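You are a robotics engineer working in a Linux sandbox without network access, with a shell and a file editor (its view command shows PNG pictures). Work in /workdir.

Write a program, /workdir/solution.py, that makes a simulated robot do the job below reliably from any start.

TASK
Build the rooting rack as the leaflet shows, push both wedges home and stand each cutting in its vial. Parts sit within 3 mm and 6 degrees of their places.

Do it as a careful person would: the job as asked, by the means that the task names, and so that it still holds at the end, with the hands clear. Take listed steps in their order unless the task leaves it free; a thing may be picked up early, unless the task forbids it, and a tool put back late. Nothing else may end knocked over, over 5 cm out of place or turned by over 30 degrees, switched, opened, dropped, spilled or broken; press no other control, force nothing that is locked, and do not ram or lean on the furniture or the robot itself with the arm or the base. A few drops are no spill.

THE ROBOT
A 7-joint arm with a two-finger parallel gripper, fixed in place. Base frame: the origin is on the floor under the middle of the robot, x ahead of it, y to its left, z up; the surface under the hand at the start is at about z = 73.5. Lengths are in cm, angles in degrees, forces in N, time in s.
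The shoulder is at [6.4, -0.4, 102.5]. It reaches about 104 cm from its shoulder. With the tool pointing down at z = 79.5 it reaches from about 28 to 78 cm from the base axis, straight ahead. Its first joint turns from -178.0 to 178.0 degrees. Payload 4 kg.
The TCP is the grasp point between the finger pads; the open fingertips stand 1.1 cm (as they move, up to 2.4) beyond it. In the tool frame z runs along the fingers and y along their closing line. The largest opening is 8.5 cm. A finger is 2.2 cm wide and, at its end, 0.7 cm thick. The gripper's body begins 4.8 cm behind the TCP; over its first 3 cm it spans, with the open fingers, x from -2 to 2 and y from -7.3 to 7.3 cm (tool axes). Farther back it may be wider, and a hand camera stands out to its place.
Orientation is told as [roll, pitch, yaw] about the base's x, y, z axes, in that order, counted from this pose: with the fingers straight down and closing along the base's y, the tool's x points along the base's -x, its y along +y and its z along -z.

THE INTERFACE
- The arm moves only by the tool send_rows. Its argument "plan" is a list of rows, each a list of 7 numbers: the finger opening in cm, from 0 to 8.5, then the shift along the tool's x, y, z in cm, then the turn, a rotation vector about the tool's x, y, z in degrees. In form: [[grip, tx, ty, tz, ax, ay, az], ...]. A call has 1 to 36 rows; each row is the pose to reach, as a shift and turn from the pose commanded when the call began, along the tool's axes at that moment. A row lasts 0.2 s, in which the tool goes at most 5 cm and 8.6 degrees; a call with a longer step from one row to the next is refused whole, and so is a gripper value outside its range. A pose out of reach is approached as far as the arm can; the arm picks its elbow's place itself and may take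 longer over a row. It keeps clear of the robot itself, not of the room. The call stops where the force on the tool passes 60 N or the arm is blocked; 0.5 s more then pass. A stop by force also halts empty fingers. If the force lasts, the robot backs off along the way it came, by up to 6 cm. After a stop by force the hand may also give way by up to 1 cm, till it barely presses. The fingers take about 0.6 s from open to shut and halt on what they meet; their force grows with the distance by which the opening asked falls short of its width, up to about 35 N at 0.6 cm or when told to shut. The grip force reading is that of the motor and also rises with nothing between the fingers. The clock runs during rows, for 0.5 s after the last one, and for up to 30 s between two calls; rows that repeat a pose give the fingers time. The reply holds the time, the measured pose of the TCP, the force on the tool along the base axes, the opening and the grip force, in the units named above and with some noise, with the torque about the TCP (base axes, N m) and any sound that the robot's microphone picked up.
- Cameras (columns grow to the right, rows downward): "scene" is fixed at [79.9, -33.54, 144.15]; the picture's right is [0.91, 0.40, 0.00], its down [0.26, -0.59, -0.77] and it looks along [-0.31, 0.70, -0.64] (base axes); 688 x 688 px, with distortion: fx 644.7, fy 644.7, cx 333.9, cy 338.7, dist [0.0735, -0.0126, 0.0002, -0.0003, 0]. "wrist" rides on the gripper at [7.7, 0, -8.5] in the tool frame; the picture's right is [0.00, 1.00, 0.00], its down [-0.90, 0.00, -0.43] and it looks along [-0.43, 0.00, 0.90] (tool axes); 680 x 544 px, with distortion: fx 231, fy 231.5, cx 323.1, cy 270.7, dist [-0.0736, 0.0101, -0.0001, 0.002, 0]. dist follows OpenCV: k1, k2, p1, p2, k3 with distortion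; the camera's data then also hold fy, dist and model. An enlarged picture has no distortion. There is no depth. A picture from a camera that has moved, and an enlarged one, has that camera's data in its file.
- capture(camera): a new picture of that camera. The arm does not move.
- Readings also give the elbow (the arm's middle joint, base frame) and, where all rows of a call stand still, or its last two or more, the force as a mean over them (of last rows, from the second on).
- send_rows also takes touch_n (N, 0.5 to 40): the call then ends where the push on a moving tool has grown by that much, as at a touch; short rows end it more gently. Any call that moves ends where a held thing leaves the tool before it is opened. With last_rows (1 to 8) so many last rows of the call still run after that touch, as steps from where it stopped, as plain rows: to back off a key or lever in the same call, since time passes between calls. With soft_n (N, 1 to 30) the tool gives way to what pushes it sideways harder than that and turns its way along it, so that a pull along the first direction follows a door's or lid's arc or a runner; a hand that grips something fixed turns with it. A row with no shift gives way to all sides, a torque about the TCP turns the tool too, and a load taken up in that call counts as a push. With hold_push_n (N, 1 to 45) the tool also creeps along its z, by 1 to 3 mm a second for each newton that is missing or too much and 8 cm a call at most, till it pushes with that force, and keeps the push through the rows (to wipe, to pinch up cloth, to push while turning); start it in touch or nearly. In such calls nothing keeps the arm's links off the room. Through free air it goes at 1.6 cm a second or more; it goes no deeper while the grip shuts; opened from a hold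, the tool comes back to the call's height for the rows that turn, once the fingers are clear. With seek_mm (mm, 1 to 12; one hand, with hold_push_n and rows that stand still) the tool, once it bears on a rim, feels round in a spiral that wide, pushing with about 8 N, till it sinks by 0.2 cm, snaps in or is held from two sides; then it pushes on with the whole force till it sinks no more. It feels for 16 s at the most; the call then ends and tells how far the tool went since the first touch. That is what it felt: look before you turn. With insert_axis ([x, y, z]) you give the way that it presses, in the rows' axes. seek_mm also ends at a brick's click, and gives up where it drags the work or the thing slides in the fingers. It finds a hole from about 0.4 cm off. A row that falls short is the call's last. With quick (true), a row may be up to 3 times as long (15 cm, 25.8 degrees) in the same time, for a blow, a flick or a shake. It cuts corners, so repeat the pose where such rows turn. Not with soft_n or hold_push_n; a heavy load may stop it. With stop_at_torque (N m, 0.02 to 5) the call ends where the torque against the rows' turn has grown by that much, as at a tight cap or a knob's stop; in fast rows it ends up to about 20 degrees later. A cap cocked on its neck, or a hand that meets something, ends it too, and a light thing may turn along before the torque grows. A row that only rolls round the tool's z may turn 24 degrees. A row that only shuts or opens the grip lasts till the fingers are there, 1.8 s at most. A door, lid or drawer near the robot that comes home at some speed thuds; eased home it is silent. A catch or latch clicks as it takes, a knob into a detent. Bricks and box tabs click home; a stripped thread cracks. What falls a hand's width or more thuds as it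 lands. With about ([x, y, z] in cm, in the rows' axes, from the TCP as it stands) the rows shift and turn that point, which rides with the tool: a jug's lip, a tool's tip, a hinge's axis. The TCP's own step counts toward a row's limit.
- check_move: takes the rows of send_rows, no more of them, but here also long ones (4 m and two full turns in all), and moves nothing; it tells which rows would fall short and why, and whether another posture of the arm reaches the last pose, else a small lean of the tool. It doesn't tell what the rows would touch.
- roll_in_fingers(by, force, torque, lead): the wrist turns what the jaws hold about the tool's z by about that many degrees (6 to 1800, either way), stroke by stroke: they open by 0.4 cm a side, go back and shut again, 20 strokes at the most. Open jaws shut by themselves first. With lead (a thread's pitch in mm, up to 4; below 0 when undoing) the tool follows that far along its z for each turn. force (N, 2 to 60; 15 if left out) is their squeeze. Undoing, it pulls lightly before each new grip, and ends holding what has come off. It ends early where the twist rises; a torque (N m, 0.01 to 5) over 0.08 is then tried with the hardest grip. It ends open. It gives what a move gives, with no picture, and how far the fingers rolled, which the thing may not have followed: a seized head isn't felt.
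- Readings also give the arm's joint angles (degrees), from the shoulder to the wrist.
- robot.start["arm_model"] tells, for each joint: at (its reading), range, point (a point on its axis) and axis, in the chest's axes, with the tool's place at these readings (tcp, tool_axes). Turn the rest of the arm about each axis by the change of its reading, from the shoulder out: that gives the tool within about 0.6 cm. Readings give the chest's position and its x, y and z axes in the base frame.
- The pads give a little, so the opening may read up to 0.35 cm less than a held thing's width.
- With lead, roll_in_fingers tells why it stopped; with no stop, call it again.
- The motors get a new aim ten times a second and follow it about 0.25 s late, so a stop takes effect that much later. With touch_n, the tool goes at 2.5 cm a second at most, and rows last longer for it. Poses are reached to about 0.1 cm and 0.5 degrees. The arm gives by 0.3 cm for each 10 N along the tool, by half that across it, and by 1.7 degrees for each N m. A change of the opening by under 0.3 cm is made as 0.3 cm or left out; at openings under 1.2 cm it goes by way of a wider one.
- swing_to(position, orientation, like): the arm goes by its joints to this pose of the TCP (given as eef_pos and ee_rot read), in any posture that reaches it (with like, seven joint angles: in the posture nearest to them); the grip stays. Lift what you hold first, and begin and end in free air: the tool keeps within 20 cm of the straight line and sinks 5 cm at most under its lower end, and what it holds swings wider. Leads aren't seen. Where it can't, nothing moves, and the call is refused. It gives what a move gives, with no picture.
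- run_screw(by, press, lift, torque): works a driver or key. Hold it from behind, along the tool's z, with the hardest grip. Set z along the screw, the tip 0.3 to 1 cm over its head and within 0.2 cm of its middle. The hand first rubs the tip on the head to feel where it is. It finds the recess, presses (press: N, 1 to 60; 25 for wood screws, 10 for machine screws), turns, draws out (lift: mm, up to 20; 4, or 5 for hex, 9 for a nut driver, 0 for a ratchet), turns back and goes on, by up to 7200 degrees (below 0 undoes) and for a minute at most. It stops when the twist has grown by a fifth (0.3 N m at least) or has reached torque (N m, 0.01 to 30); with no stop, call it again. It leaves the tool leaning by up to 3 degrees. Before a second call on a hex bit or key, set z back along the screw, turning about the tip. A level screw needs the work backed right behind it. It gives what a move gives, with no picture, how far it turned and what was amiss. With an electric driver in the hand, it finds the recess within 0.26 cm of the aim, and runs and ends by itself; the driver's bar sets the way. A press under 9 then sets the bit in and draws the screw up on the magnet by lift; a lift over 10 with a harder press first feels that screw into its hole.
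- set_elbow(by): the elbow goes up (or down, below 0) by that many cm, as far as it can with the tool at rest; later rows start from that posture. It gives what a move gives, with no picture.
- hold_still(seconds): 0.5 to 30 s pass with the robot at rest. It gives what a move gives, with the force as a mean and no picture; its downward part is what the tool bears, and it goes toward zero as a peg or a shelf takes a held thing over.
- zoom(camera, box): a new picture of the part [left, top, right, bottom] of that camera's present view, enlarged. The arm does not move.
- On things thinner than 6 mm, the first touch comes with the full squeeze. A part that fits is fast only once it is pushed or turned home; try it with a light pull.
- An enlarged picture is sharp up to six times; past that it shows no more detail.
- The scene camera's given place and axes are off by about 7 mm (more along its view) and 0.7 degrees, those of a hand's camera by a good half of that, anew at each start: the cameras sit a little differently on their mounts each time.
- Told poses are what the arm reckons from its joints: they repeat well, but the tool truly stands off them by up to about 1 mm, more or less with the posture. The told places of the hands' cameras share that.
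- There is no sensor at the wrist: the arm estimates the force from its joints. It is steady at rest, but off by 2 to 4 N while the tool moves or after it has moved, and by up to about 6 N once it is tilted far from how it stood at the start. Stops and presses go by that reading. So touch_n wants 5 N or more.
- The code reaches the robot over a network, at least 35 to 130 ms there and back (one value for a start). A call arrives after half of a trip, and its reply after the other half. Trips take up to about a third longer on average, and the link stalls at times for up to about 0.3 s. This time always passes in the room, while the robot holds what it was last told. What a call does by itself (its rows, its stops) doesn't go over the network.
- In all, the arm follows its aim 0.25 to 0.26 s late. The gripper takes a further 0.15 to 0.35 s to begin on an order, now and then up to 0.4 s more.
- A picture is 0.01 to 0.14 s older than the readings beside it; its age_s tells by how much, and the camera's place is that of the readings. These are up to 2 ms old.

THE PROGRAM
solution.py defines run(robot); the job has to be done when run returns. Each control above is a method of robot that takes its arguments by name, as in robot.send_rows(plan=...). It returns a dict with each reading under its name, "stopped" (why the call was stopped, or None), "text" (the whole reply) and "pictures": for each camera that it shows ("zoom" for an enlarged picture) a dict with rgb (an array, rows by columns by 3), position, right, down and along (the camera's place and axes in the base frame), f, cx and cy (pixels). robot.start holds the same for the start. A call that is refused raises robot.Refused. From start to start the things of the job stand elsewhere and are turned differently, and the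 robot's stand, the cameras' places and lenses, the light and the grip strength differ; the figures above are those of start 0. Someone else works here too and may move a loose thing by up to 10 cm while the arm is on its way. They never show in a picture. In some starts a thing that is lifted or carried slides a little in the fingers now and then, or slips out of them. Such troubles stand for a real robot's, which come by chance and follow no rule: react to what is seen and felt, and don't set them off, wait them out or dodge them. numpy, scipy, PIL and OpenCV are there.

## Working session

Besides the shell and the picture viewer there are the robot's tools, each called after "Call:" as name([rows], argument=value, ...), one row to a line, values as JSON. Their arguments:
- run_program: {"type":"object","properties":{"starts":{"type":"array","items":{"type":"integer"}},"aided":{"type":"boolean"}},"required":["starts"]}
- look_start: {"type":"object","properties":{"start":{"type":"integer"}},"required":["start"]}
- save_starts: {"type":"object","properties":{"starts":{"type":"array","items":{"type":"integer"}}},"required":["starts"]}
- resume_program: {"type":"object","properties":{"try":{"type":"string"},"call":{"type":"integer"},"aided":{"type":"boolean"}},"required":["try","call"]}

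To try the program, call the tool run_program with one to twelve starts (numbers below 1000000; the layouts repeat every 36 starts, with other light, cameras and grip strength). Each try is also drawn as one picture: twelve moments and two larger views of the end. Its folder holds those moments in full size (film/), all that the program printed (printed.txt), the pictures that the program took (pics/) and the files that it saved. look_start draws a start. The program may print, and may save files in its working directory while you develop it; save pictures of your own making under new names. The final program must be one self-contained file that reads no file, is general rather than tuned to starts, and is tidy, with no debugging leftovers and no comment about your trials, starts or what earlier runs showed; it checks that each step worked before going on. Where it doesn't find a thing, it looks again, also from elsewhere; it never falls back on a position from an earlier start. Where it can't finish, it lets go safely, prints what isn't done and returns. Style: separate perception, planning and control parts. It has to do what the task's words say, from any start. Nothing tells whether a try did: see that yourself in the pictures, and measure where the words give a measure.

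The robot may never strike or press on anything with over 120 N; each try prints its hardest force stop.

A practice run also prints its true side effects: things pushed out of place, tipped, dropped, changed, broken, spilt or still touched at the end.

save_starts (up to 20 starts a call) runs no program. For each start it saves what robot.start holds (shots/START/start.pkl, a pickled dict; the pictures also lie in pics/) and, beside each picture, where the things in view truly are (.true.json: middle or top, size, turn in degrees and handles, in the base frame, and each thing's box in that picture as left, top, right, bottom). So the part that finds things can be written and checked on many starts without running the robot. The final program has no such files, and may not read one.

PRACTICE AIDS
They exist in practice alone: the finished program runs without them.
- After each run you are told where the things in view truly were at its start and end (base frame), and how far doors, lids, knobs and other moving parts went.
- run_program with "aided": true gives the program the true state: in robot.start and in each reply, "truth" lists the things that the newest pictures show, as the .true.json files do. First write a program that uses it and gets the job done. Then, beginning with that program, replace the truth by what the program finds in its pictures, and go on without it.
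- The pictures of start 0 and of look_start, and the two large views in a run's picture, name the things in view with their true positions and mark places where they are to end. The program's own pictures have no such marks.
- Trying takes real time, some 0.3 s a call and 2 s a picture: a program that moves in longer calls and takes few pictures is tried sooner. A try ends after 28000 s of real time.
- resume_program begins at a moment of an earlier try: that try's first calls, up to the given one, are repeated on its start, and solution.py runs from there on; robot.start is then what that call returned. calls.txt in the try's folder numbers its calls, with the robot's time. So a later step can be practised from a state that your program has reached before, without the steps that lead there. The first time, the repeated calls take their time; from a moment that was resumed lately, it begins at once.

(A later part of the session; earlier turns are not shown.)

```bash
cd /workdir; ls; wc -l src/*.py; ls runs | tail -15; cat dev/build.sh; cat dev/drops.py; cat dev/log.py
```

```text
dev
exp
log.txt
pics
runs
shots
solution.py
src
src_054
src_055
src_056
src_061
start0
view
   228 src/00_geometry.py
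   112 src/10_kit.py
   208 src/12_kinds.py
   172 src/20_fitting.py
    72 src/22_board.py
   221 src/24_finding.py
    54 src/26_leaflet.py
    83 src/30_kinematics.py
   102 src/32_paths.py
   327 src/34_transfers.py
   154 src/40_control.py
   223 src/50_scout.py
   357 src/60_job.py
  2313 total
057_start1570
057_start1609
057_start942
058_start1377
059_start1377
060_start1377
061_start1377
062_start1620
062_start1657
062_start1694
062_start1731
062_start1772
062_start1811
062_start1849
062_start1886
#!/bin/bash
cd /workdir
cat src/*.py "$@" > solution.py
python3 -c "import ast;ast.parse(open('solution.py').read())"

# ---- practice only: deliberate drops ----
_P = dict(slate=0.7, cheek=0.15, top=0.35, wedge=0.2, vial=0.1)
_pick, _rise, _travel, _fl = Hand.pick, Hand.rise, Arm.travel, Scout.find_lost
def _rng(arm):
    return _S.setdefault('rng', np.random.default_rng(int(abs(arm.robot.start['pictures']['scene']['f']) * 1000 + _SALT)))
_SALT = 0
def _drop(arm):
    op, hold = arm.opening, arm.hold
    print('DROP', _S['job'].hand.move.part.kind.name, arm.tool[:3, 3])
    arm.grip(arm.width + 0.4); arm.opening, arm.hold = op, hold; arm.send([np.zeros(6)] * 2)
def pick(self, move):
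    r = _rng(self.arm); name = move.part.kind.name.split()[0]; done = _S.setdefault('dropped', set())
    _S['mode'] = None
    if move.part not in done and r.random() < _P.get(name, 0.1):
        done.add(move.part); _S['mode'] = 'rise' if r.random() < 0.45 else 'way'
    return _pick(self, move)
def rise(self):
    if self.move and _S.get('mode') == 'rise':
        _S['mode'] = None; self.arm.glide(shift(_rng(self.arm).uniform(0.5, 9) * Z) @ self.arm.aim, 3.0); _drop(self.arm)
    return _rise(self)
def travel(self, posture, points, solids):
    if self.hold and _S.get('mode') == 'way':
        _S['mode'] = None
        route = plan_route(self.kinematics, self.joints, posture, points, solids, self.hold)
        if route is not None:
            path = between(self.joints, *route)
            _travel(self, path[int(_rng(self).uniform(0.05, 0.95) * len(path))], points, solids); _drop(self)
    return _travel(self, posture, points, solids)
def find_lost(self, views):
    b = self.bench; seen = []
    for v in views:
        for t in _TRUTH.get(v.call, []):
            p = apply(inv(self.arm.board), t['centre'])
            if not any(n == t['name'] and norm(p - q) < 0.5 for n, q, _, _ in seen): seen.append((t['name'], p, round((t['yaw'] - untwist(self.arm.board)[5] + 180) % 360 - 180), t.get('tilt')))
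    if len(b.lost()) < 8:
        pickle.dump(dict(views=[_light(v) for v in views], base=b.base, leaflet=b.leaflet, reference=b.reference, parts=[(p.pose, p.fitted, p.hints) for p in b.parts], truth=seen), open(f"search{_S['n']}.pkl", 'wb'))
        for part in b.lost():
            key = part.kind.name.split()[-1]
            known = [apply(o.pose, o.kind.shape.skin.mean(0)) for o in b.parts if o.pose is not None]
            log('TRUTH', [t for t in seen if key in t[0] and min(norm(known - t[1], axis=1)) > 1.2])
    return _fl(self, views)
Hand.pick, Hand.rise, Arm.travel, Scout.find_lost = pick, rise, travel, find_lost
_TRUTH = {}
_look = Arm.look
def look(self, camera='wrist'):
    v = _look(self, camera); _TRUTH[v.call] = _S['truth'] or []; return v
Arm.look = look


# ---- development logging (not part of the final program) ----
import pickle, time, traceback, sys, copy
np.set_printoptions(suppress=True, linewidth=200, precision=2)
_LOG = open('log.txt', 'w'); _T0 = time.time(); _S = dict(n=0, job=None, truth=None); _FITS = []
def log(*a):
    print(f"#{_S['n']}", *a, file=_LOG, flush=True)
class _Spy:
    def __init__(self, robot): self._r = robot; self.start = robot.start; self.Refused = robot.Refused
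    def __getattr__(self, name):
        f = getattr(self._r, name)
        def call(**k):
            try: r = f(**k)
            except self.Refused as e:
                log('REFUSED', name, str(e)[:150]); raise
            _S['n'] += 1
            for p in r.get('pictures', {}).values(): p['call'] = _S['n']; _S.setdefault('pics', []).append(_S['n'])
            if 'truth' in r and r.get('pictures'): _S['truth'] = r['truth']
            if 'eef_pos' in r:
                arm = _S['job'].arm; T = inv(arm.board) @ told_tool(r)
                snd = [l[:80] for l in r['text'].replace('heard: \n','heard: ').split('\n') if 'sound' in l or 'heard' in l]
                log(f"  {name[:5]} n{len(k.get('plan', []))}", {a: b for a, b in k.items() if a not in ('plan', 'position', 'orientation', 'like')} or '', f"t{r['t']:.0f}", T[:3, 3], 'F', np.round(arm.board[:3, :3].T @ r['force'], 1), 'g', r['grip_width'], r['grasp_force'], (r['stopped'] or '')[:70], *snd)
            return r
        return call
_vi = View.__init__
def _view_init(self, picture, *a):
    _vi(self, picture, *a); self.call = picture.get('call', 0)
View.__init__ = _view_init
def _light(v):
    w = copy.copy(v); w.rgb = None; return w.__dict__
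_fp = fit_pose
_NAMES = {id(globals()[n]): n for n in 'BASE CHEEK SLATE RAIL WEDGE VIAL CUTTING LEAFLET LANDMARKS'.split()}
def fit_pose(views, shape, pose, spread, hiders=(), axes=None, **k):
    out, s = _fp(views, shape, pose, spread, hiders, axes, **k)
    chain = [sys._getframe(i).f_code.co_name for i in (1, 2, 3, 4, 5)]
    if 'find' not in chain and 'held_pose' not in chain:
        A = pose if axes is None else axes
        who = next(c for c in chain if c not in ('settle_pose', '<listcomp>', '<genexpr>', 'best_fit', '<lambda>', 'fit'))
        log(' fit', who, _NAMES.get(id(shape), 'rack'), [v.call for v in views][:4], untwist(inv(A) @ out @ inv(pose) @ A), f's{s:.2f}', 'at', out[:3, 3])
        _FITS.append(dict(who=who, shape=_NAMES.get(id(shape)) or shape.edges, views=[_light(v) for v in views], pose=pose, spread=spread, hiders=[(h.pose, h.half, h.is_round) for h in hiders], axes=axes, out=out, s=s, k=k))
    return out, s
_hp = held_pose
def held_pose(views, shape, pose, A, hiders):
    out, s = _hp(views, shape, pose, A, hiders)
    log(' held', _NAMES.get(id(shape)), [v.call for v in views][:4], untwist(inv(A) @ out @ inv(pose) @ A), f's{s:.2f}', 'at', out[:3, 3])
    _FITS.append(dict(who='in_hand', shape=_NAMES.get(id(shape)), views=[_light(v) for v in views], pose=pose, spread=None, hiders=[(h.pose, h.half, h.is_round) for h in hiders], axes=A, out=out, s=s, k={}))
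    return out, s
_ff = Finder.find
def _find(self, kind, *a):
    p, s = _ff(self, kind, *a); log(' found', kind.name, None if p is None else (p[:3, 3], p[:3, 2]), round(s, 2)); return p, s
Finder.find = _find
_nm = Planner.next_move
def _next(self, seat):
    m = _nm(self, seat)
    if isinstance(m, Nudge): log('PLAN nudge', m.part.kind.name, m.part.pose[:3, 3], m.stroke); return m
    f = m and bool(m.seat); tl = lambda T: round(angle_between(T[:3, 2], -Z))
    log('PLAN', seat.name, m and (m.part.kind.name, m.part.pose[:3, 3], '>', m.goal[:3, 3], f, m.width, tl(m.part.pose @ m.grasp), tl(m.goal @ m.grasp), round(m.cost, 1)))
    return m
Planner.next_move = _next
_st = Job.step
def _step(self, seat):
    b = self.bench
    if not self.hand.move: pickle.dump(dict(n=_S['n'], start={k: v for k, v in self.arm.robot.start.items() if k != 'pictures'}, board=self.arm.board, mount=self.arm.mount_errors, opening=self.arm.opening,
                     base=b.base, leaflet=b.leaflet, reference=b.reference, parts=[(p.pose, p.fitted) for p in b.parts], order=[s.name.split()[0] for s in self.seats[-4:]],
                     seats=[b.parts.index(s.part) if s.part else None for s in self.seats]), open(f"state{_S['n']}.pkl", 'wb'))
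    log('STEP', seat.name, 'real', round(time.time() - _T0))
    return _st(self, seat)
Job.step = _step
_cs = colour_share
def colour_share(views, part, *a):
    r = _cs(views, part, *a); log(' share', sys._getframe(1).f_code.co_name, part.kind.name, round(float(r), 2)); return r
_se = Scout.check_seated
def _seated(self, seat, part, place):
    try: _se(self, seat, part, place)
    finally: log('SEATED', seat.name, part.pose is not None and np.array(seat.miss(self.bench.base, part.pose)))
Scout.check_seated = _seated
def restore(robot, path):
    d = pickle.load(open(path, 'rb')); now = robot.start
    robot.start = d['start']
    job = _S['job'] = Job(robot); arm, b = job.arm, job.bench
    arm.reading, arm.mount_errors, arm.opening = now, d['mount'] if isinstance(d['mount'], dict) else dict(wrist=d['mount'], scene=np.eye(4)), d['opening']; arm.set_board(d['board'])
    b.base = d.get('base', np.eye(4))
    b.leaflet, b.reference = d['leaflet'], d['reference']
    for p, (pose, fitted) in zip(b.parts, d['parts']): p.pose, p.fitted = pose, fitted
    job.seats = rack_seats(d['order'])
    for s, k in zip(job.seats, d['seats']): s.part = None if k is None else b.parts[k]
    _S['n'] = d['n']; arm.told_aim = told_tool(now)
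    return job
def main(robot):
    job = _S['job'] = Job(robot); job.run()
_print = print
def print(*a, **k):
    _print(*a, **k)
    if 'file' not in k: log('PRINT', *a)
def run(robot):
    try: main(_Spy(robot))
    except Exception: print(traceback.format_exc()[-900:])
    pickle.dump(_FITS, open('fits.pkl', 'wb')); pickle.dump(_S.get('pics', []), open('piccalls.pkl', 'wb'))
    print('calls', _S['n'], 'real', round(time.time() - _T0), 't', _S['job'].arm.reading['t'])

def resume(robot, path):
    job = restore(robot, path)
    job.scout.survey = lambda: None; seats = job.seats; globals()['rack_seats'] = lambda o: seats; fl = job.fill
    job.fill = lambda seat: seat.part or fl(seat); job.run()
```

```bash
cd /workdir; cat src/60_job.py
```

```text
# ==================================================================================================
# Control: picking, placing and fitting
# ==================================================================================================

TOUCH = 8.0     # N; a push that counts as a touch
SQUEEZE = 1.0   # by so much the opening asked falls short of the width of a hard part
PARKED = leaning((0, -16, 32), 90, -25)

# Where to aim after each miss: along the hand camera's line of sight, which it judges worst,
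# and across it.
FEELERS = 0.12 * np.array([(0, 0), (0, 0), (1, 0), (-1, 0), (0, 1), (0, -1)])


def rocked(stroke):
    """Shifts along a stroke that go up and down through the play of a wedge in its slot.

    A wedge that rubs all the way drags the loose rack along.
    """
    rows = np.arange(29)
    heights = 0.1 * np.cos(np.pi * rows / 3) * np.minimum(1, (28 - rows) / 5)
    return np.outer(np.minimum(1, rows / 21), stroke) + np.outer(heights, Z)


def feed_path(entry):
    """The offsets from its goal that a part passes on its way into a seat."""
    length, out = norm(entry), unit(entry)
    to_go = [length + 0.3]
    if not out[2]:
        return to_go[0] * out + 0.05 * Z + rocked(-to_go[0] * out)
    while to_go[-1] > -0.08:
        is_free = 1.6 < to_go[-1] < length - 0.5
        to_go.append(max(-0.08, to_go[-1] - (0.4 if is_free else 0.12)))
    return np.outer(to_go, out)


class Hand:
    """Carries out transfers, checking each step by sight and touch."""

    def __init__(self, arm, bench, scout, planner):
        self.arm, self.bench, self.scout, self.planner = arm, bench, scout, planner
        self.move = None            # the transfer whose part is in the fingers
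        self.target = np.eye(4)     # the tool pose that the hand is making for

    @property
    def load(self):
        return [self.move.part] if self.move else []

    def points(self):
        """The hand and what it holds, in the tool frame."""
        held = [apply(inv(self.move.grasp), part.kind.shape.skin) for part in self.load]
        return np.vstack([hand_skin(round(self.arm.width, 1)), *held])

    def over(self, tool, posture):
        """The pose raised till hand and load are clear of everything loose, and its posture."""
        tool = shift(max(0, ABOVE_VIALS - apply(tool, self.points())[:, 2].min()) * Z) @ tool
        postures, reached = self.arm.kinematics.follow(tool[None], posture[None])
        return tool if reached[0] else self.arm.kinematics.forward(postures)[0][0], postures[0]

    def rise(self):
        self.arm.glide(self.over(self.arm.aim, self.arm.joints)[0], 3.0)

    def go_over(self, tool, posture, offset=0 * Z):
        self.target = tool
        posture = self.over(shift(offset) @ tool, posture)[1]
        self.arm.travel(posture, self.points(), self.bench.obstacles(*self.load))

    def lower(self, tool):
        """Goes straight to a pose near things; nothing should be met on the way."""
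        if self.arm.glide(tool, touch_n=TOUCH) or gap(self.arm.tool, tool)[0] > 0.5:
            raise Hindered("the hand was held up")

    def reach(self, part, grasp, width, posture):
        """Brings the hand to a pose given in a part's frame, looking at the part on the way."""
        def tool():
            if self.planner.room((part.pose @ grasp)[None], hand_sweep(width), [part])[0] < 0.06:
                raise Setback(f"no room for the fingers at the {part.kind.name}")
            return part.pose @ grasp

        self.arm.grip(width and width + PLAY)
        self.go_over(part.pose @ grasp, posture, 3.5 * Z)
        self.scout.check_around(self.scout.confirm(part), part)
        if self.arm.tool[2, 3] > tool()[2, 3] + 5:
            self.lower(shift(2.5 * Z) @ tool())
            self.scout.confirm(part)
        self.lower(tool())

    def nudge(self, push):
        arm, part = self.arm, push.part
        self.reach(part, push.tool, 0, push.posture)
        arm.glide(shift(push.stroke) @ arm.aim, 0.3, touch_n=6)
        arm.glide(shift(-0.3 * unit(push.stroke)) @ arm.aim)
        part.pose = push.goal
        part.lose()
        self.rise()

    def pick(self, move):
        arm, part = self.arm, move.part
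        self.reach(part, move.grasp, move.width, move.pick)
        if part.kind.is_soft:
            arm.grip_gently(move.width)
        else:
            arm.grip(max(0, move.width - SQUEEZE))
        give = 0.9 if part.kind.is_soft else 0.5
        if not (arm.feels_something and -0.3 < move.width - arm.width < give):
            arm.grip(move.width + PLAY)
            part.lose()
            raise Hindered(f"the {part.kind.name} was not gripped")
        self.move, arm.hold = move, "light" if part.kind.is_soft else "firm"
        part.lose()
        arm.glide(shift(1.5 * Z) @ arm.aim, 0.5)
        self.rise()

    def let_go(self):
        arm, move, self.move = self.arm, self.move, None
        arm.grip(move.width + PLAY)
        arm.glide(arm.aim @ shift(0, 0, -3), 1.0)

    def replan(self):
        """Finds a way on with the grasp that the hand has, or else one to put the load down."""
        self.move = self.planner.onward(self.move) or self.planner.retreat(self.move)

    def give_back(self, reason):
        self.move = self.planner.retreat(self.move)
        raise Setback(f"the {self.move.part.kind.name} {reason}")

    def adopt(self, grasp):
        """Takes over the grasp as it was measured, and plans anew if the load has slid."""
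        move = self.move
        if grasp is None:
            self.scout.elusive.add(move.part)
            if move.seat:
                self.give_back("cannot be made out in the fingers")
            return
        (distance, angle), move.grasp = gap(move.grasp, grasp), grasp
        if distance > 0.5 or angle > 4:
            self.replan()
            raise Setback(f"the {move.part.kind.name} has slid in the fingers")

    def seen_grasp(self):
        region = [apply(self.arm.tool @ inv(self.move.grasp), self.move.part.kind.shape.skin)]
        views = self.scout.sight(region) + self.scout.sight(region, "scene")[1:]
        return self.scout.in_hand(views, self.move)

    def has_load(self):
        """Whether the load is still in the fingers; a light hold is not always felt."""
        return (self.arm.feels_something
                or self.arm.hold == "light" and self.seen_grasp() is not None)

    def set_down(self):
        arm, move = self.arm, self.move
        self.go_over(move.goal @ move.grasp, move.place)
        self.adopt(self.seen_grasp())
        self.lower(shift(2.0 * Z) @ move.goal @ move.grasp)
        arm.glide(move.goal @ move.grasp, 0.2, touch_n=6)
        self.let_go()
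        move.part.pose = move.goal
        if move.is_retreat:  # it may not have been held as it seemed
            move.part.lose()
        self.rise()

    def gauge(self, place):
        """Looks at the load at its seat; gives the grasp, the way to go and the line of sight."""
        arm, move = self.arm, self.move
        views = self.scout.at_rack(move.seat, move.part, arm.tool @ inv(move.grasp))
        grasp = self.scout.in_hand(views, move)
        pose = inv(self.bench.base) @ arm.tool @ inv(move.grasp if grasp is None else grasp)
        return grasp, (pose - place)[:3, 3] @ unit(move.seat.entry), views[0].eye - arm.tool[:3, 3]

    def feed(self, tools, pushes):
        """Follows tool poses till a touch; pushes on down from one that may only be a rub."""
        for _ in range(pushes):
            if not self.arm.trace(tools, touch_n=6):
                return
            below = [tool for tool in tools if tool[2, 3] < self.arm.tool[2, 3] - 0.05]
            if not 2 < len(below) < len(tools) - 1:
                return
            tools = below

    def find_socket(self, place, grasp, to_go):
        """Swings a vial about its hole in the rail till its foot enters the socket.

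        Drawn back through the rail, it would lift the frame off the base.
        """
        move, hole = self.move, (RAIL_SEAT + 0.5 - SOCKET_FLOOR) * Z
        for feeler in FEELERS[1:]:
            if to_go < 0.85 or grasp is None or gap(grasp, move.grasp)[1] > 8:
                return
            move.grasp = grasp
            swung = self.bench.base @ place @ twist([*hole, *15 * feeler, 0]) @ shift(-hole)
            self.feed([swung @ shift(offset) @ grasp for offset in feed_path(to_go * Z)], 3)
            grasp, to_go, _ = self.gauge(place)

    def slide_in(self, place):
        """Feeds the load into its seat, by sight and till a touch."""
        arm, move, entry = self.arm, self.move, self.move.seat.entry
        length, out = norm(entry), unit(entry)

        def tool_at(offset):
            return self.bench.base @ shift(offset) @ place @ move.grasp

        self.lower(tool_at(entry + 0.8 * out + 0.25 * Z))
        grasp, _, sight = self.gauge(place)
        across = unit(np.cross(out, sight))
        for feeler in FEELERS:
            self.adopt(grasp)
            path = feed_path(entry) + feeler @ [np.cross(out, across), across]
            arm.glide(tool_at(path[0]), 0.5)
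            self.feed([*map(tool_at, path[1:])], 4 if out[2] else 1)
            grasp, to_go, _ = self.gauge(place)
            if move.part.kind is VIALS and to_go < length - 0.9:
                return self.find_socket(place, grasp, to_go)
            if to_go < (0.45 if out[2] else 0.8):
                return
            back = self.bench.base[:3, :3] @ out * max(1.5, length + 0.8 - to_go)
            arm.trace([shift(offset) @ arm.aim for offset in rocked(back)])
            grasp, _, _ = self.gauge(place)
        self.give_back("would not go in")

    def fit(self):
        """Takes the load to its seat and lets go of it there."""
        move, seat, part = self.move, self.move.seat, self.move.part
        place = inv(self.bench.base) @ move.goal
        part.hints = part.hints[0], move.goal
        self.go_over(move.goal @ move.grasp, move.place, seat.entry + Z)
        self.adopt(self.seen_grasp())
        self.slide_in(place)
        self.let_go()
        self.scout.check_seated(seat, part, place)
        self.rise()

    def press_home(self, seat, part):
        """Squeezes a started wedge and its cheek together, which leaves the rack where it is."""
        arm, way = self.arm, (part.pose - self.bench.base @ seat.pose)[:3, 3] * (1, 1, 0)
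        width = LOCKED + (round(norm(way), 1) if norm(way) > 0.8 else 0.2)
        plan = self.planner.pressing(seat, part, width)
        if plan is None:
            raise Setback("no room for the fingers at the wedge")
        arm.grip(width + PLAY)
        self.go_over(*plan, -4 * plan[0][:3, 2])
        self.lower(shift(way / 2) @ plan[0])
        arm.glide(plan[0], 0.2)
        arm.grip(LOCKED - SQUEEZE)
        is_home = -0.4 < arm.width - LOCKED < 0.1
        arm.grip(LOCKED + PLAY)
        arm.glide(arm.aim @ shift(0, 0, -4))
        self.scout.check_seated(seat, part, seat.pose)
        if not is_home:
            raise Setback("the wedge did not go home")

    def recover(self, setback=None):
        """Gets the hand back into free air after a setback, and steers clear of the same again."""
        with suppress(Setback):
            if self.move and not self.has_load():
                self.let_go()
            self.rise()
        if isinstance(setback, Hindered):
            self.planner.shunned.append(self.target)
            if self.move:
                self.replan()

    def withdraw(self):
        """Puts down whatever is in the fingers, and takes the hand well away."""
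        arm = self.arm
        for _ in range(4):
            with suppress(Setback):
                self.recover()
                if self.move:
                    self.move = self.planner.retreat(self.move)
                    self.set_down()
                self.go_over(arm.aim, arm.joints, 8 * Z)
                points, solids = self.points(), self.bench.obstacles()
                return arm.travel(lookout(arm.kinematics, PARKED, points, solids), points, solids)


# ==================================================================================================
# The job
# ==================================================================================================

ATTEMPTS = 24   # transfers and setbacks that one seat may take


class Job:
    def __init__(self, robot):
        self.arm, self.bench, self.seats = Arm(robot), Bench(), []
        self.scout = Scout(self.arm, self.bench)
        self.planner = Planner(self.arm, self.bench)
        self.hand = Hand(self.arm, self.bench, self.scout, self.planner)
        self.unfound = []   # what the last search did not turn up

    def begin(self, seat):
        """Takes up the part that has to move next, or pushes it free."""
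        bench = self.bench
        if bench.lost() != self.unfound or not bench.known(seat.kind):
            self.scout.search(is_repeat=bench.lost() == self.unfound)
            self.unfound = bench.lost()
        for part in bench.known(seat.kind):
            if seat.takes(bench.base, part.pose):
                if seat.kind is WEDGES:
                    self.hand.press_home(seat, part)
                return bench.accept(seat, part)
        move = self.planner.next_move(seat)
        if move is None:
            for part in bench.known(seat.kind):
                part.lose()
            raise Setback(f"no {seat.kind.name} is to be had")
        return self.hand.nudge(move) if isinstance(move, Nudge) else self.hand.pick(move)

    def step(self, seat):
        if not self.hand.move:
            self.begin(seat)
        if self.hand.move:
            self.hand.fit() if self.hand.move.seat else self.hand.set_down()

    def fill(self, seat):
        for _ in range(ATTEMPTS):
            try:
                self.step(seat)
            except Setback as setback:
                print(f"{seat.name}: {setback}")
                self.hand.recover(setback)
            if seat.part:
                return
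        raise GiveUp(f"the {seat.name} could not be fitted")

    def refill(self, seat):
        seat.part.fitted, seat.part = False, None
        self.fill(seat)

    def build(self):
        self.unfound = self.bench.lost()
        wedges = [seat for seat in self.seats if seat.kind is WEDGES]
        for seat in self.seats:
            self.fill(seat)
            if seat is wedges[1]:  # the frame rocks till then, which eases the first one
                self.refill(wedges[0])
        for seat in wedges[::-1]:
            if not self.scout.is_still_home(seat):
                print(f"{seat.name}: it has eased out")
                self.refill(seat)

    def run(self):
        try:
            self.seats = rack_seats(self.scout.survey())
            self.build()
        except (GiveUp, Setback, self.arm.robot.Refused) as reason:
            print(f"Giving up: {reason}.")
        finally:
            if self.seats:
                self.hand.withdraw()
        undone = ", ".join(seat.name for seat in self.seats if not seat.part) or "nothing"
        print("Not done:", undone if self.seats else "everything")


def run(robot):
    Job(robot).run()
```

```bash
cd /workdir; cat src/50_scout.py src/24_finding.py
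```

```text
# ==================================================================================================
# Perception with the arm's help: keeping track of the bench
# ==================================================================================================

# Where the hand stands, to which side of it the camera is, and how far the fingers lean.
SURVEY = [((20, -11, 22), 180, 12), ((-8, -11, 23), 180, 20), ((-39, -9, 22), 180, 5),
          ((-30, -8, 22), 90, -10), ((0, -5, 22), 90, -62), ((0, -8, 22), 90, -10),
          ((31, -8, 20), 90, -10), ((38, -9, 20), 0, 5), ((8, -11, 23), 0, 20),
          ((-22, -9, 22), 0, 12)]
FAR_SIDE = [((x, 8, 22), 90, -25) for x in span(34)]
UNSEEN_LEAFLET = box(span(50), (0, 40), (-1, 0)).moved(shift(0, 10, 0) @ LEAFLET_LEAN)


class Scout:
    """Takes pictures and brings the bench up to date with them."""

    def __init__(self, arm, bench):
        self.arm, self.bench, self.searches = arm, bench, 0
        self.elusive = set()    # parts that seemed gone, and turned out not to be

    def tour(self, stops, solids):
        """Wrist views from those of the stops that the arm can get to."""
        arm, views = self.arm, []
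        arm.grip(8.5)
        skin = hand_skin(arm.opening)
        for stop in stops if arm.joints[6] > 0 else stops[::-1]:
            with suppress(Hindered):
                arm.travel(lookout(arm.kinematics, leaning(*stop), skin, solids), skin, solids)
                views.append(arm.look())
        return views

    def get_bearings(self):
        """Locates the board and calibrates both cameras; gives the wrist views that did it."""
        arm = self.arm
        pictures = arm.robot.start["pictures"]
        views = [arm.view(picture, camera) for camera, picture in pictures.items()]
        for _ in range(3):
            arm.set_board(np.eye(4))
            arm.set_board(guess_board([arm.locate(view) for view in views]))
            afar = self.sight([shift(x, -7, 0)[:3, 3] + span(np.array([13, 12, 0]))
                               for x in (-24, 0, 24)], "scene")
            tour = self.tour(SURVEY, [BLANKET.swollen(2.0), UNSEEN_LEAFLET])
            board, _ = fit_pose(tour, LANDMARKS, np.eye(4), (1.2, 1.2, 0.4, 0, 0, 1.2))
            arm.set_board(arm.board @ board)
            board, mount, support = calibrate([arm.locate(view) for view in tour])
            if support > 0.6:
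                arm.set_board(arm.board @ board)
                arm.mount_errors.update(wrist=mount, scene=scene_mount([*map(arm.locate, afar)]))
                return [*map(arm.locate, tour)]
            views += [*tour, afar[0]]
        raise GiveUp("the work board was not found")

    def survey(self):
        """Finds board, leaflet and parts; gives the order of the cuttings on the leaflet."""
        bench, views = self.bench, self.get_bearings()
        bench.reference = board_colour(views)
        bench.leaflet, _ = find_leaflet(views, bench.reference)
        self.find_lost(views)
        for distance in (0, 4, -4):
            order = read_leaflet(views, bench.leaflet)
            if order:
                return order
            x, y, _ = bench.leaflet[:3, 3]
            views += self.tour([((x + distance, y - 12, 17), 90, -55)], bench.obstacles())
        raise GiveUp("the leaflet could not be read")

    def find_lost(self, views):
        """Looks in the views for every part whose whereabouts are unknown."""
        bench = self.bench
        finder = Finder(views, bench.reference, bench.hiders())
        finder.discount("glass", moved(LEAFLET.solids, bench.leaflet))
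        for part in bench.parts:
            finder.discount(part.kind.colours[0][0], part.solids)
        behind_leaflet = box(span(22), (-1, 40), (-2, 30)).moved(
            frame(bench.leaflet[:3, 3], Z, bench.leaflet[:3, 0]))
        for part in bench.lost():
            hiders = bench.hiders()
            solids = [behind_leaflet, *OFF_TABLE, *hiders,
                      *(solid for other in bench.parts for solid in other.solids)]
            pose, sure = best_fit([finder.find(part.kind, solids, hiders),
                                   *(finder.near(part.kind, hint, hiders) for hint in part.hints)])
            if sure > (0.25 if part.kind is VIALS else 0.32):
                is_slate = part.kind is SLATES
                self.note_found(part, lettering_up(views, pose, hiders) if is_slate else pose)
                finder.discount(part.kind.colours[0][0], part.solids)

    def note_found(self, part, pose):
        """A part that turns up just where it was keeps what is known about it."""
        for way in [pose, pose @ END_FOR_END] if part.kind is VIALS else [pose]:
            if part.hints and gap(way, part.hints[0])[0] < 0.6:
                part.pose = way
                return self.elusive.add(part)
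        part.pose, part.evidence = pose, 0.02 if abs(pose[2, 2]) < 0.5 else 1.0

    def review(self, views, parts):
        """Checks that loose parts still show where they were; tells whether all do."""
        for part in parts:
            if colour_share(views, part, self.bench.reference, self.bench.hiders(part)) < 0.1:
                part.lose()
        return all(part.pose is not None for part in parts)

    def search(self, is_repeat):
        """Looks over the table again, each time from other places, and farther after a failure."""
        self.searches += 1
        aside = 3 * heading(137 * self.searches) + self.searches % 3 * Z
        stops = [stop for stop in SURVEY if stop[2] > -45] + (FAR_SIDE if is_repeat else [])
        views = self.tour([(place + aside, *stance) for place, *stance in stops],
                          self.bench.obstacles())
        self.review(views, self.bench.known())
        self.find_lost(views)

    def sight(self, regions, camera="wrist"):
        """A wide view, and an enlarged one of each set of points."""
        wide = self.arm.look(camera)
        return [wide, *(self.arm.zoom(wide, points) for points in regions)]

    def check_around(self, view, part):
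        """Makes sure that nothing near the hand has been moved, maybe into its way."""
        near = [other for other in self.bench.known() if other not in {part, *self.elusive}
                and norm((other.points.mean(0) - self.arm.tool[:3, 3])[:2]) < 20]
        if not self.review([view], near):
            raise Setback("something close by is not where it was")

    def bears_out(self, views, part, pose, support):
        """Whether edges and colour agree, as far as they are in view, that the part is there."""
        if part in self.elusive:
            return not support < 0.22
        bench = self.bench
        share = colour_share(views, Part(part.kind, pose), bench.reference, bench.hiders(part))
        return not (support < 0.33 or share < 0.1)

    def mouth_known(self, views, part, pose):
        """The pose, but end for end if more has spoken for that in a vial that was found lying."""
        if part.kind is VIALS and part.evidence < 0.5:
            part.evidence += right_way_round(views, pose, self.bench.hiders(part))
            if part.evidence < 0:
                pose, part.evidence = pose @ END_FOR_END, -part.evidence
        return pose

    def confirm(self, part):
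        """Takes a close look at a loose part and corrects its pose; gives the wide view."""
        views, hiders = self.sight([part.points]), self.bench.hiders(part)
        pose, support = best_fit(settle_pose(views, part.kind, part.pose, reach, yaw, hiders)
                                 for reach, yaw in ((0.3, 4), (0.1, 1), (1.0, 12)))
        if part.kind is WEDGES:
            rival = best_fit(settle_pose(views, part.kind, other, 0.5, 6, hiders)
                             for other in other_rests(part.kind, pose))
            if rival[1] > max(0.55, support + 0.1):
                pose, support = rival
        pose = self.mouth_known(views[1:], part, pose)
        distance, angle = gap(pose, part.pose)
        if not self.bears_out(views, part, pose, support):
            part.lose()
            raise Setback(f"the {part.kind.name} is not where it was")
        part.pose = pose
        if distance > 1.0 or angle > 15:
            raise Setback(f"the {part.kind.name} lies otherwise than it seemed")
        return views[0]

    def in_hand(self, views, move):
        """How the tool stands to the part between its fingers; None if that cannot be made out."""
        tool, part = self.arm.tool, move.part
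        squash = self.arm.width / move.width if part.kind.is_soft else 1
        flattened = tool @ np.diag([1, squash, 1, 1])
        pose, support = held_pose(views, part.kind.shape, flattened @ inv(move.grasp),
                                  tool @ shift(1.3 * Z), self.bench.hiders(part))
        if support < (0.15 if part in self.elusive else 0.26):
            return None
        return twist(untwist(inv(self.mouth_known(views[1:], part, pose)) @ flattened))

    def follow_rack(self, views, about, load):
        """Corrects the pose of the rack, which stands loose, if it has clearly shifted."""
        bench = self.bench
        by, support = best_fit(
            fit_pose(views, bench.rack_top(), np.eye(4), (reach, reach, 0, 0, 0, yaw),
                     bench.hiders() + load, about) for reach, yaw in ((0.15, 0.4), (0.8, 3)))
        distance, angle = gap(about, by @ about)
        if support > 0.35 and (distance > 0.2 or angle > 0.5):
            bench.move_rack(by)

    def at_rack(self, seat, part, pose):
        """Views of a part at a seat from both cameras, each trued to the rack as it shows there."""
        bench, middle = self.bench, self.bench.base @ seat.pose
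        load = [solid.swollen(0.1) for solid in moved(part.kind.shape.opaque, pose)]
        regions = [apply(middle, mouth + span(np.full(3, 3.5))) for mouth in seat.mouths]
        views = self.sight(regions) + self.sight(regions, "scene")[1:]
        self.follow_rack(views, middle, load)
        for view in views:
            across = frame(middle[:3, 3], np.mean(regions, (0, 1)) - view.eye, view.camera[:3, 0])
            seen, support = fit_pose([view], bench.rack_top(), np.eye(4), (0.1, 0.1, 0, 0, 0, 0),
                                     bench.hiders() + load, across)
            if support > 0.35:
                view.camera = inv(seen) @ view.camera
        return views

    def check_seated(self, seat, part, place):
        """Measures a part that should be at a place on the base."""
        bench = self.bench
        views = self.at_rack(seat, part, bench.base @ place)
        spread = np.array([0.08, 0.08, 0.08, 0.6, 0.6, 0.6 if part.kind.turns else 0])

        def fit(pose, scale, **search):
            return fit_pose(views, part.kind.shape, pose, scale * spread, bench.hiders(part),
                            **search)

        fits = [fit(bench.base @ place, scale, trust=100) for scale in (1, 7)]
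        if part.kind is SLATES:  # it can come to rest on an end of its slot
            fits.append(fit(fit(bench.base @ place, 7, trust=5, guesses=400)[0], 1, trust=100))
        part.pose, support = best_fit(fits)
        if not self.bears_out(views, part, part.pose, support):
            part.lose()
        if part.pose is None or not seat.takes(bench.base, part.pose):
            raise Setback(f"the {part.kind.name} does not sit in its place")

    def is_still_home(self, seat):
        """Takes a fresh look at a wedge that has been pressed home."""
        self.tour([((1.2 * seat.pose[0, 3], -8, 20), 90, -35)], self.bench.obstacles())
        with suppress(Setback):
            self.check_seated(seat, seat.part, seat.pose)
            return (inv(self.bench.base @ seat.pose) @ seat.part.pose)[0, 3] > -0.2
        return False


# ==================================================================================================
# Perception: finding loose parts
# ==================================================================================================

# Ranges of log(green / red), log(blue / green) and log(brightness), all relative to the board.
PALETTE = {"purple": ((-0.8, -0.08), (0.24, 2), (-2, 1)),
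           "green": ((0.22, 2), (-2, -0.12), (-2, 1)),
           "red": ((-3, -0.52), (-0.2, 1), (-2, 1)),
           "yellow": ((-0.16, 0.12), (-3, -0.42), (-1, 1)),
           "wood": ((-0.42, -0.14), (-0.6, -0.13), (-0.8, 1)),
           "walnut": ((-0.45, -0.12), (-0.17, 0.18), (-2, -0.12)),
           "slate": ((-0.14, 0.04), (0.06, 0.26), (-2, -0.2))}
BOARD_TILES = [box((x - 0.2, x + 11.2), (y - 0.2, y + 11), (-0.1, 0))
               for x in range(*BOARD_X, 11) for y in np.linspace(*BOARD_Y, 3, endpoint=False)]
LEVELS, CELL = (0.4, 1.0, 1.6, 4.0, 7.0, 10.0), 0.4


def board_colour(views):
    ground = ground_grid(BOARD_X, BOARD_Y, 0, 1.5).reshape(-1, 3)
    return np.median(np.vstack([sample(view.rgb, view.project(ground))[
        view.shows(ground, LANDMARKS.solids)] for view in views]), 0)


def colour_map(view, colour, reference):
    """How much each pixel is of the colour, from 0 to 1."""
    smooth = cv2.GaussianBlur(view.rgb, (0, 0), 0.7)
    light = np.log((smooth + 4) / (reference + 4), dtype=np.float32)
    hues = light[..., 1] - light[..., 0], light[..., 2] - light[..., 1], light.max(2)
    if colour == "glass":  # a streak that is greener than what lies behind it
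        behind = cv2.morphologyEx(hues[0], cv2.MORPH_OPEN, np.ones((51, 51)))
        board = view.silhouette(BOARD_TILES) > view.silhouette([BASE.solids[0].swollen(-0.1)])
        behind[board] = np.maximum(behind[board], 0)
        return np.clip((hues[0] - behind - 0.03) / 0.05, 0, 1) * (hues[0] < 0.3) * (hues[1] > -0.2)
    inside = [np.minimum(hue - low, high - hue) for hue, (low, high) in zip(hues, PALETTE[colour])]
    share = np.clip(0.5 + np.min(inside, 0) / 0.06, 0, 1)
    return np.maximum(share, hues[2] < -1.1) if colour == "walnut" else share  # black in the shade


def ground_height(points):
    return np.where(box(BOARD_X, BOARD_Y, span(99)).distance(points) < 0, 0.0, TABLE_Z)


class Finder:
    """Finds parts in several views: their colours vote for places, their edges settle the pose."""

    def __init__(self, views, reference, hiders):
        self.views, self.reference = views, reference
        self.tall = [solid for solid in hiders if solid.pose[2, 3] > 2]
        self.ground = ground_grid((-56, 56), (-28, 36), 0, CELL)
        self.ground[..., 2] = ground_height(self.ground)
        self.maps, self.sights, self.layers = {}, {}, {}

    def colour_maps(self, colour):
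        if colour not in self.maps:
            self.maps[colour] = [colour_map(view, colour, self.reference) for view in self.views]
        return self.maps[colour]

    def layer(self, colour, level):
        """For each place at a height over the ground, the share of views that show the colour."""
        points = self.ground + level * Z
        if level not in self.sights:
            self.sights[level] = [
                (view.project(points),
                 view.shows(points, self.tall) * np.maximum(0, unit(view.eye - points)[..., 2]))
                for view in self.views]
        if (colour, level) not in self.layers:
            pixels, weights = zip(*self.sights[level])
            votes = sum(weight * sample(image, uv)
                        for image, uv, weight in zip(self.colour_maps(colour), pixels, weights))
            self.layers[colour, level] = np.float32(votes / (sum(weights) + 0.2))
        return self.layers[colour, level]

    def votes(self, kind, rest, taken):
        """How well the colours agree with the kind resting like this, at each place."""
        reach = CELL * np.ceil((np.abs(apply(rest, kind.shape.skin)[:, :2]).max() + 1.5) / CELL)
        patch, shares = ground_grid(span(reach), span(reach), 0, CELL), []
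        for colour, solids in kind.colours:
            depth = np.stack([distance_from(moved(solids, rest), patch + z * Z) for z in LEVELS])
            inside = depth < 0
            around = (depth > 0.4) & (depth < 1.2) & inside.any((1, 2), keepdims=True)
            kernels = np.float32(inside / inside.sum() - 0.7 * around / around.sum())
            shares.append(sum(cv2.filter2D(self.layer(colour, z) * ~taken(z), -1, kernel)
                              for z, kernel in zip(LEVELS, kernels) if kernel.any()))
        return np.prod(np.maximum(shares, 0), 0) ** (1 / len(shares))

    def guesses(self, kind, solids):
        """The poses with most votes, in room that the solids leave free."""
        @lru_cache
        def taken(level):
            points = (self.ground + level * Z).reshape(-1, 1, 3)
            return clearance(points, solids, 0.3).reshape(self.ground.shape[:2]) < 0.2

        best = []
        for rest in (*kind.rests, *kind.tumbles):
            found, alike = [], kind.turns == 0 and rest[2, 2] > 0.9
            for yaw in [0] if alike else range(0, 360, 12):
                votes = self.votes(kind, turn(Z, yaw) @ rest, taken)
                for _ in range(5 if alike else 1):
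                    at = np.unravel_index(np.argmax(votes), votes.shape)
                    found.append((votes[at], shift(self.ground[at]) @ turn(Z, yaw) @ rest))
                    votes[norm(self.ground - self.ground[at], axis=2) < 1.2] = 0
            best += sorted(found, key=lambda guess: -guess[0])[:12 // len(kind.rests)]
        around = 1.2 * np.array([X, -X, Y, -Y])  # at the board's edge, it may rest on either level
        return [(votes, shift((height - ground_height(pose[:3, 3])) * Z) @ pose)
                for votes, pose in best if votes > 0.06
                for height in set(ground_height(pose[:3, 3] + around))]

    def find(self, kind, solids, hiders):
        """The likeliest pose of one more part of the kind, and how sure that is."""
        best = None, 0.0
        for _ in range(4):
            for votes, guess in self.guesses(kind, solids):
                pose, support = settle_pose(self.views, kind, guess, 0.35, 6, hiders)
                if support * votes ** 0.25 > best[1]:
                    best = pose, support * votes ** 0.25
                solids = solids + moved(kind.shape.solids, guess)  # this place has had its turn
            if best[1] > 0.35:
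                break
        return best

    def near(self, kind, pose, hiders):
        """The same for a part that may be close to a given pose, resting or not."""
        spread = 0.3, 0.3, 0.3, 4, 4, 4 if kind.turns else 0
        pose, support = fit_pose(self.views, kind.shape, pose, spread, hiders)
        share = colour_share(self.views, Part(kind, pose), self.reference, hiders)
        return pose, support * (0.6 if share < 0.1 else 1)

    def discount(self, colour, solids):
        """Keeps what is known to be there from voting for something else."""
        for view, image in zip(self.views, self.colour_maps(colour)):
            image[view.silhouette([solid.swollen(0.2) for solid in solids]) > 0] *= 0.3
        self.layers = {key: layer for key, layer in self.layers.items() if key[0] != colour}


def settle_pose(views, kind, pose, reach, yaw, hiders):
    """Fits a resting part that is expected within a reach and a yaw of the given pose."""
    (height, tilt), axis = kind.slack, pose[:3, 2]
    upright = abs(axis[2]) > 0.9
    axes = frame((pose @ kind.shape.solids[0].pose)[:3, 3], Z, pose[:3, 0] if upright else axis)
    spread = np.array([reach, reach, height, tilt, tilt, yaw], float)
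    if kind.turns == 0:
        spread[5 if upright else 3] = 0
    pose, support = fit_pose(views, kind.shape, pose, spread, hiders, axes, guesses=40)
    body = apply(pose, kind.shape.solids[0].skin(0.3))
    sunk = ground_height(body.mean(0)) - body[:, 2].min()
    if height and sunk > 0.05:  # a single camera judges distance poorly
        spread[2] = 0
        return fit_pose(views, kind.shape, shift(sunk * Z) @ pose, spread, hiders, axes, guesses=40)
    return pose, support


def other_rests(kind, pose):
    """The poses that can be mistaken for this one from afar: any rest, at the same place."""
    middle, level_axis = kind.shape.skin.mean(0), pose[:3, np.argmin(np.abs(pose[2, :3]))]
    place = apply(pose, middle) * (1, 1, 0)
    for rest, yaw in itertools.product((*kind.rests, *kind.tumbles), range(0, 360, 90)):
        turned = turn(Z, bearing(level_axis) + yaw) @ rest
        yield shift(place + ground_height(place) * Z - apply(turned, middle) * (1, 1, 0)) @ turned


def right_way_round(views, pose, hiders):
    """How much better the ends of a vial fit than they would the other way round."""
    spread = 0.08, 0.08, 0.15, 0.4, 0.4, 0
    as_is, reversed_ = (fit_pose(views, VIAL_ENDS, way, spread, hiders, way @ shift(5.5 * Z))[1]
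                        for way in (pose, pose @ END_FOR_END))
    return np.nan_to_num(as_is - reversed_)


def lettering_up(views, pose, hiders):
    """A slate's pose, turned so that the pale band lies where the lettering belongs."""
    def paleness(way):
        band = apply(way, LETTERING.skin(0.3))
        solids = [*hiders, SLATE.solids[0].swollen(-0.05).moved(way)]
        return np.vstack([sample(view.rgb, view.project(band))[view.shows(band, solids)]
                          for view in views]).mean()

    pose = max(pose, pose @ UPSIDE_DOWN, key=paleness)
    return pose if pose[0, 0] > 0 else pose @ turn(Z, 180)


def held_pose(views, shape, expected, pads, hiders):
    """Fits a gripped part, which may have slid along the pads and swung between them."""
    def fit(pose, reach, swing, **search):
        return fit_pose(views, shape, pose, (reach, 0.1, reach, 0.3, swing, 0.3), hiders, pads,
                        **search)

    def refined(pose):
        pose, support = fit(pose, 0.12, 1, trust=100)
        count = sum(len(visible_pieces(view, shape, pose, hiders)) for view in views)
        return np.nan_to_num(support - 0.28) * count, support, pose

    def bar(*rivals):  # the less plausible a pose, the more it has to show
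        return 3 + 1.25 * max(0, *(rival[0] for rival in rivals))

    still, eased = refined(expected), refined(fit(expected, 0.25, 3, trust=30)[0])
    best, needed = eased if eased[0] > bar(still) else still, bar(still, eased)
    for swing, slide, aside in itertools.product((0, -15, 15, -30, 30, -48, 48), (0, 0.8, 1.6),
                                                 (0, -0.7, 0.7)):
        if swing and (aside or best[1] > 0.62):
            continue
        start = pads @ shift(aside, 0, slide) @ turn(Y, swing) @ inv(pads) @ expected
        other = refined(fit(start, 0.5, 8, trust=15, guesses=300)[0])
        away = norm(apply(other[2], shape.skin) - apply(expected, shape.skin), axis=1).max()
        slid = (other[2] @ inv(expected) @ pads - pads)[:3, 3]  # things slide downwards
        astray = max(0, norm(slid[:2]) - 0.3) + max(0, slid[2] - 0.15)
        merit = other[0] - gap(other[2], expected)[1] / 8 - 8 * astray
        if merit > needed and away > 0.3:
            best, needed = other, merit
    return best[2], best[1]


def colour_share(views, part, reference, hiders):
    """How much of the place where a part should be shows its colour; NaN if that is out of view."""
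    colour, solids = part.kind.colours[0]
    core = np.vstack([solid.swollen(-0.5 * solid.half).skin(0.4) for solid in solids])
    points = apply(part.pose, core)
    shares = np.concatenate([sample(colour_map(view, colour, reference), view.project(points))[
        view.shows(points, hiders)] for view in views])
    return shares.mean() if len(shares) > 0.6 * len(points) else np.nan
```

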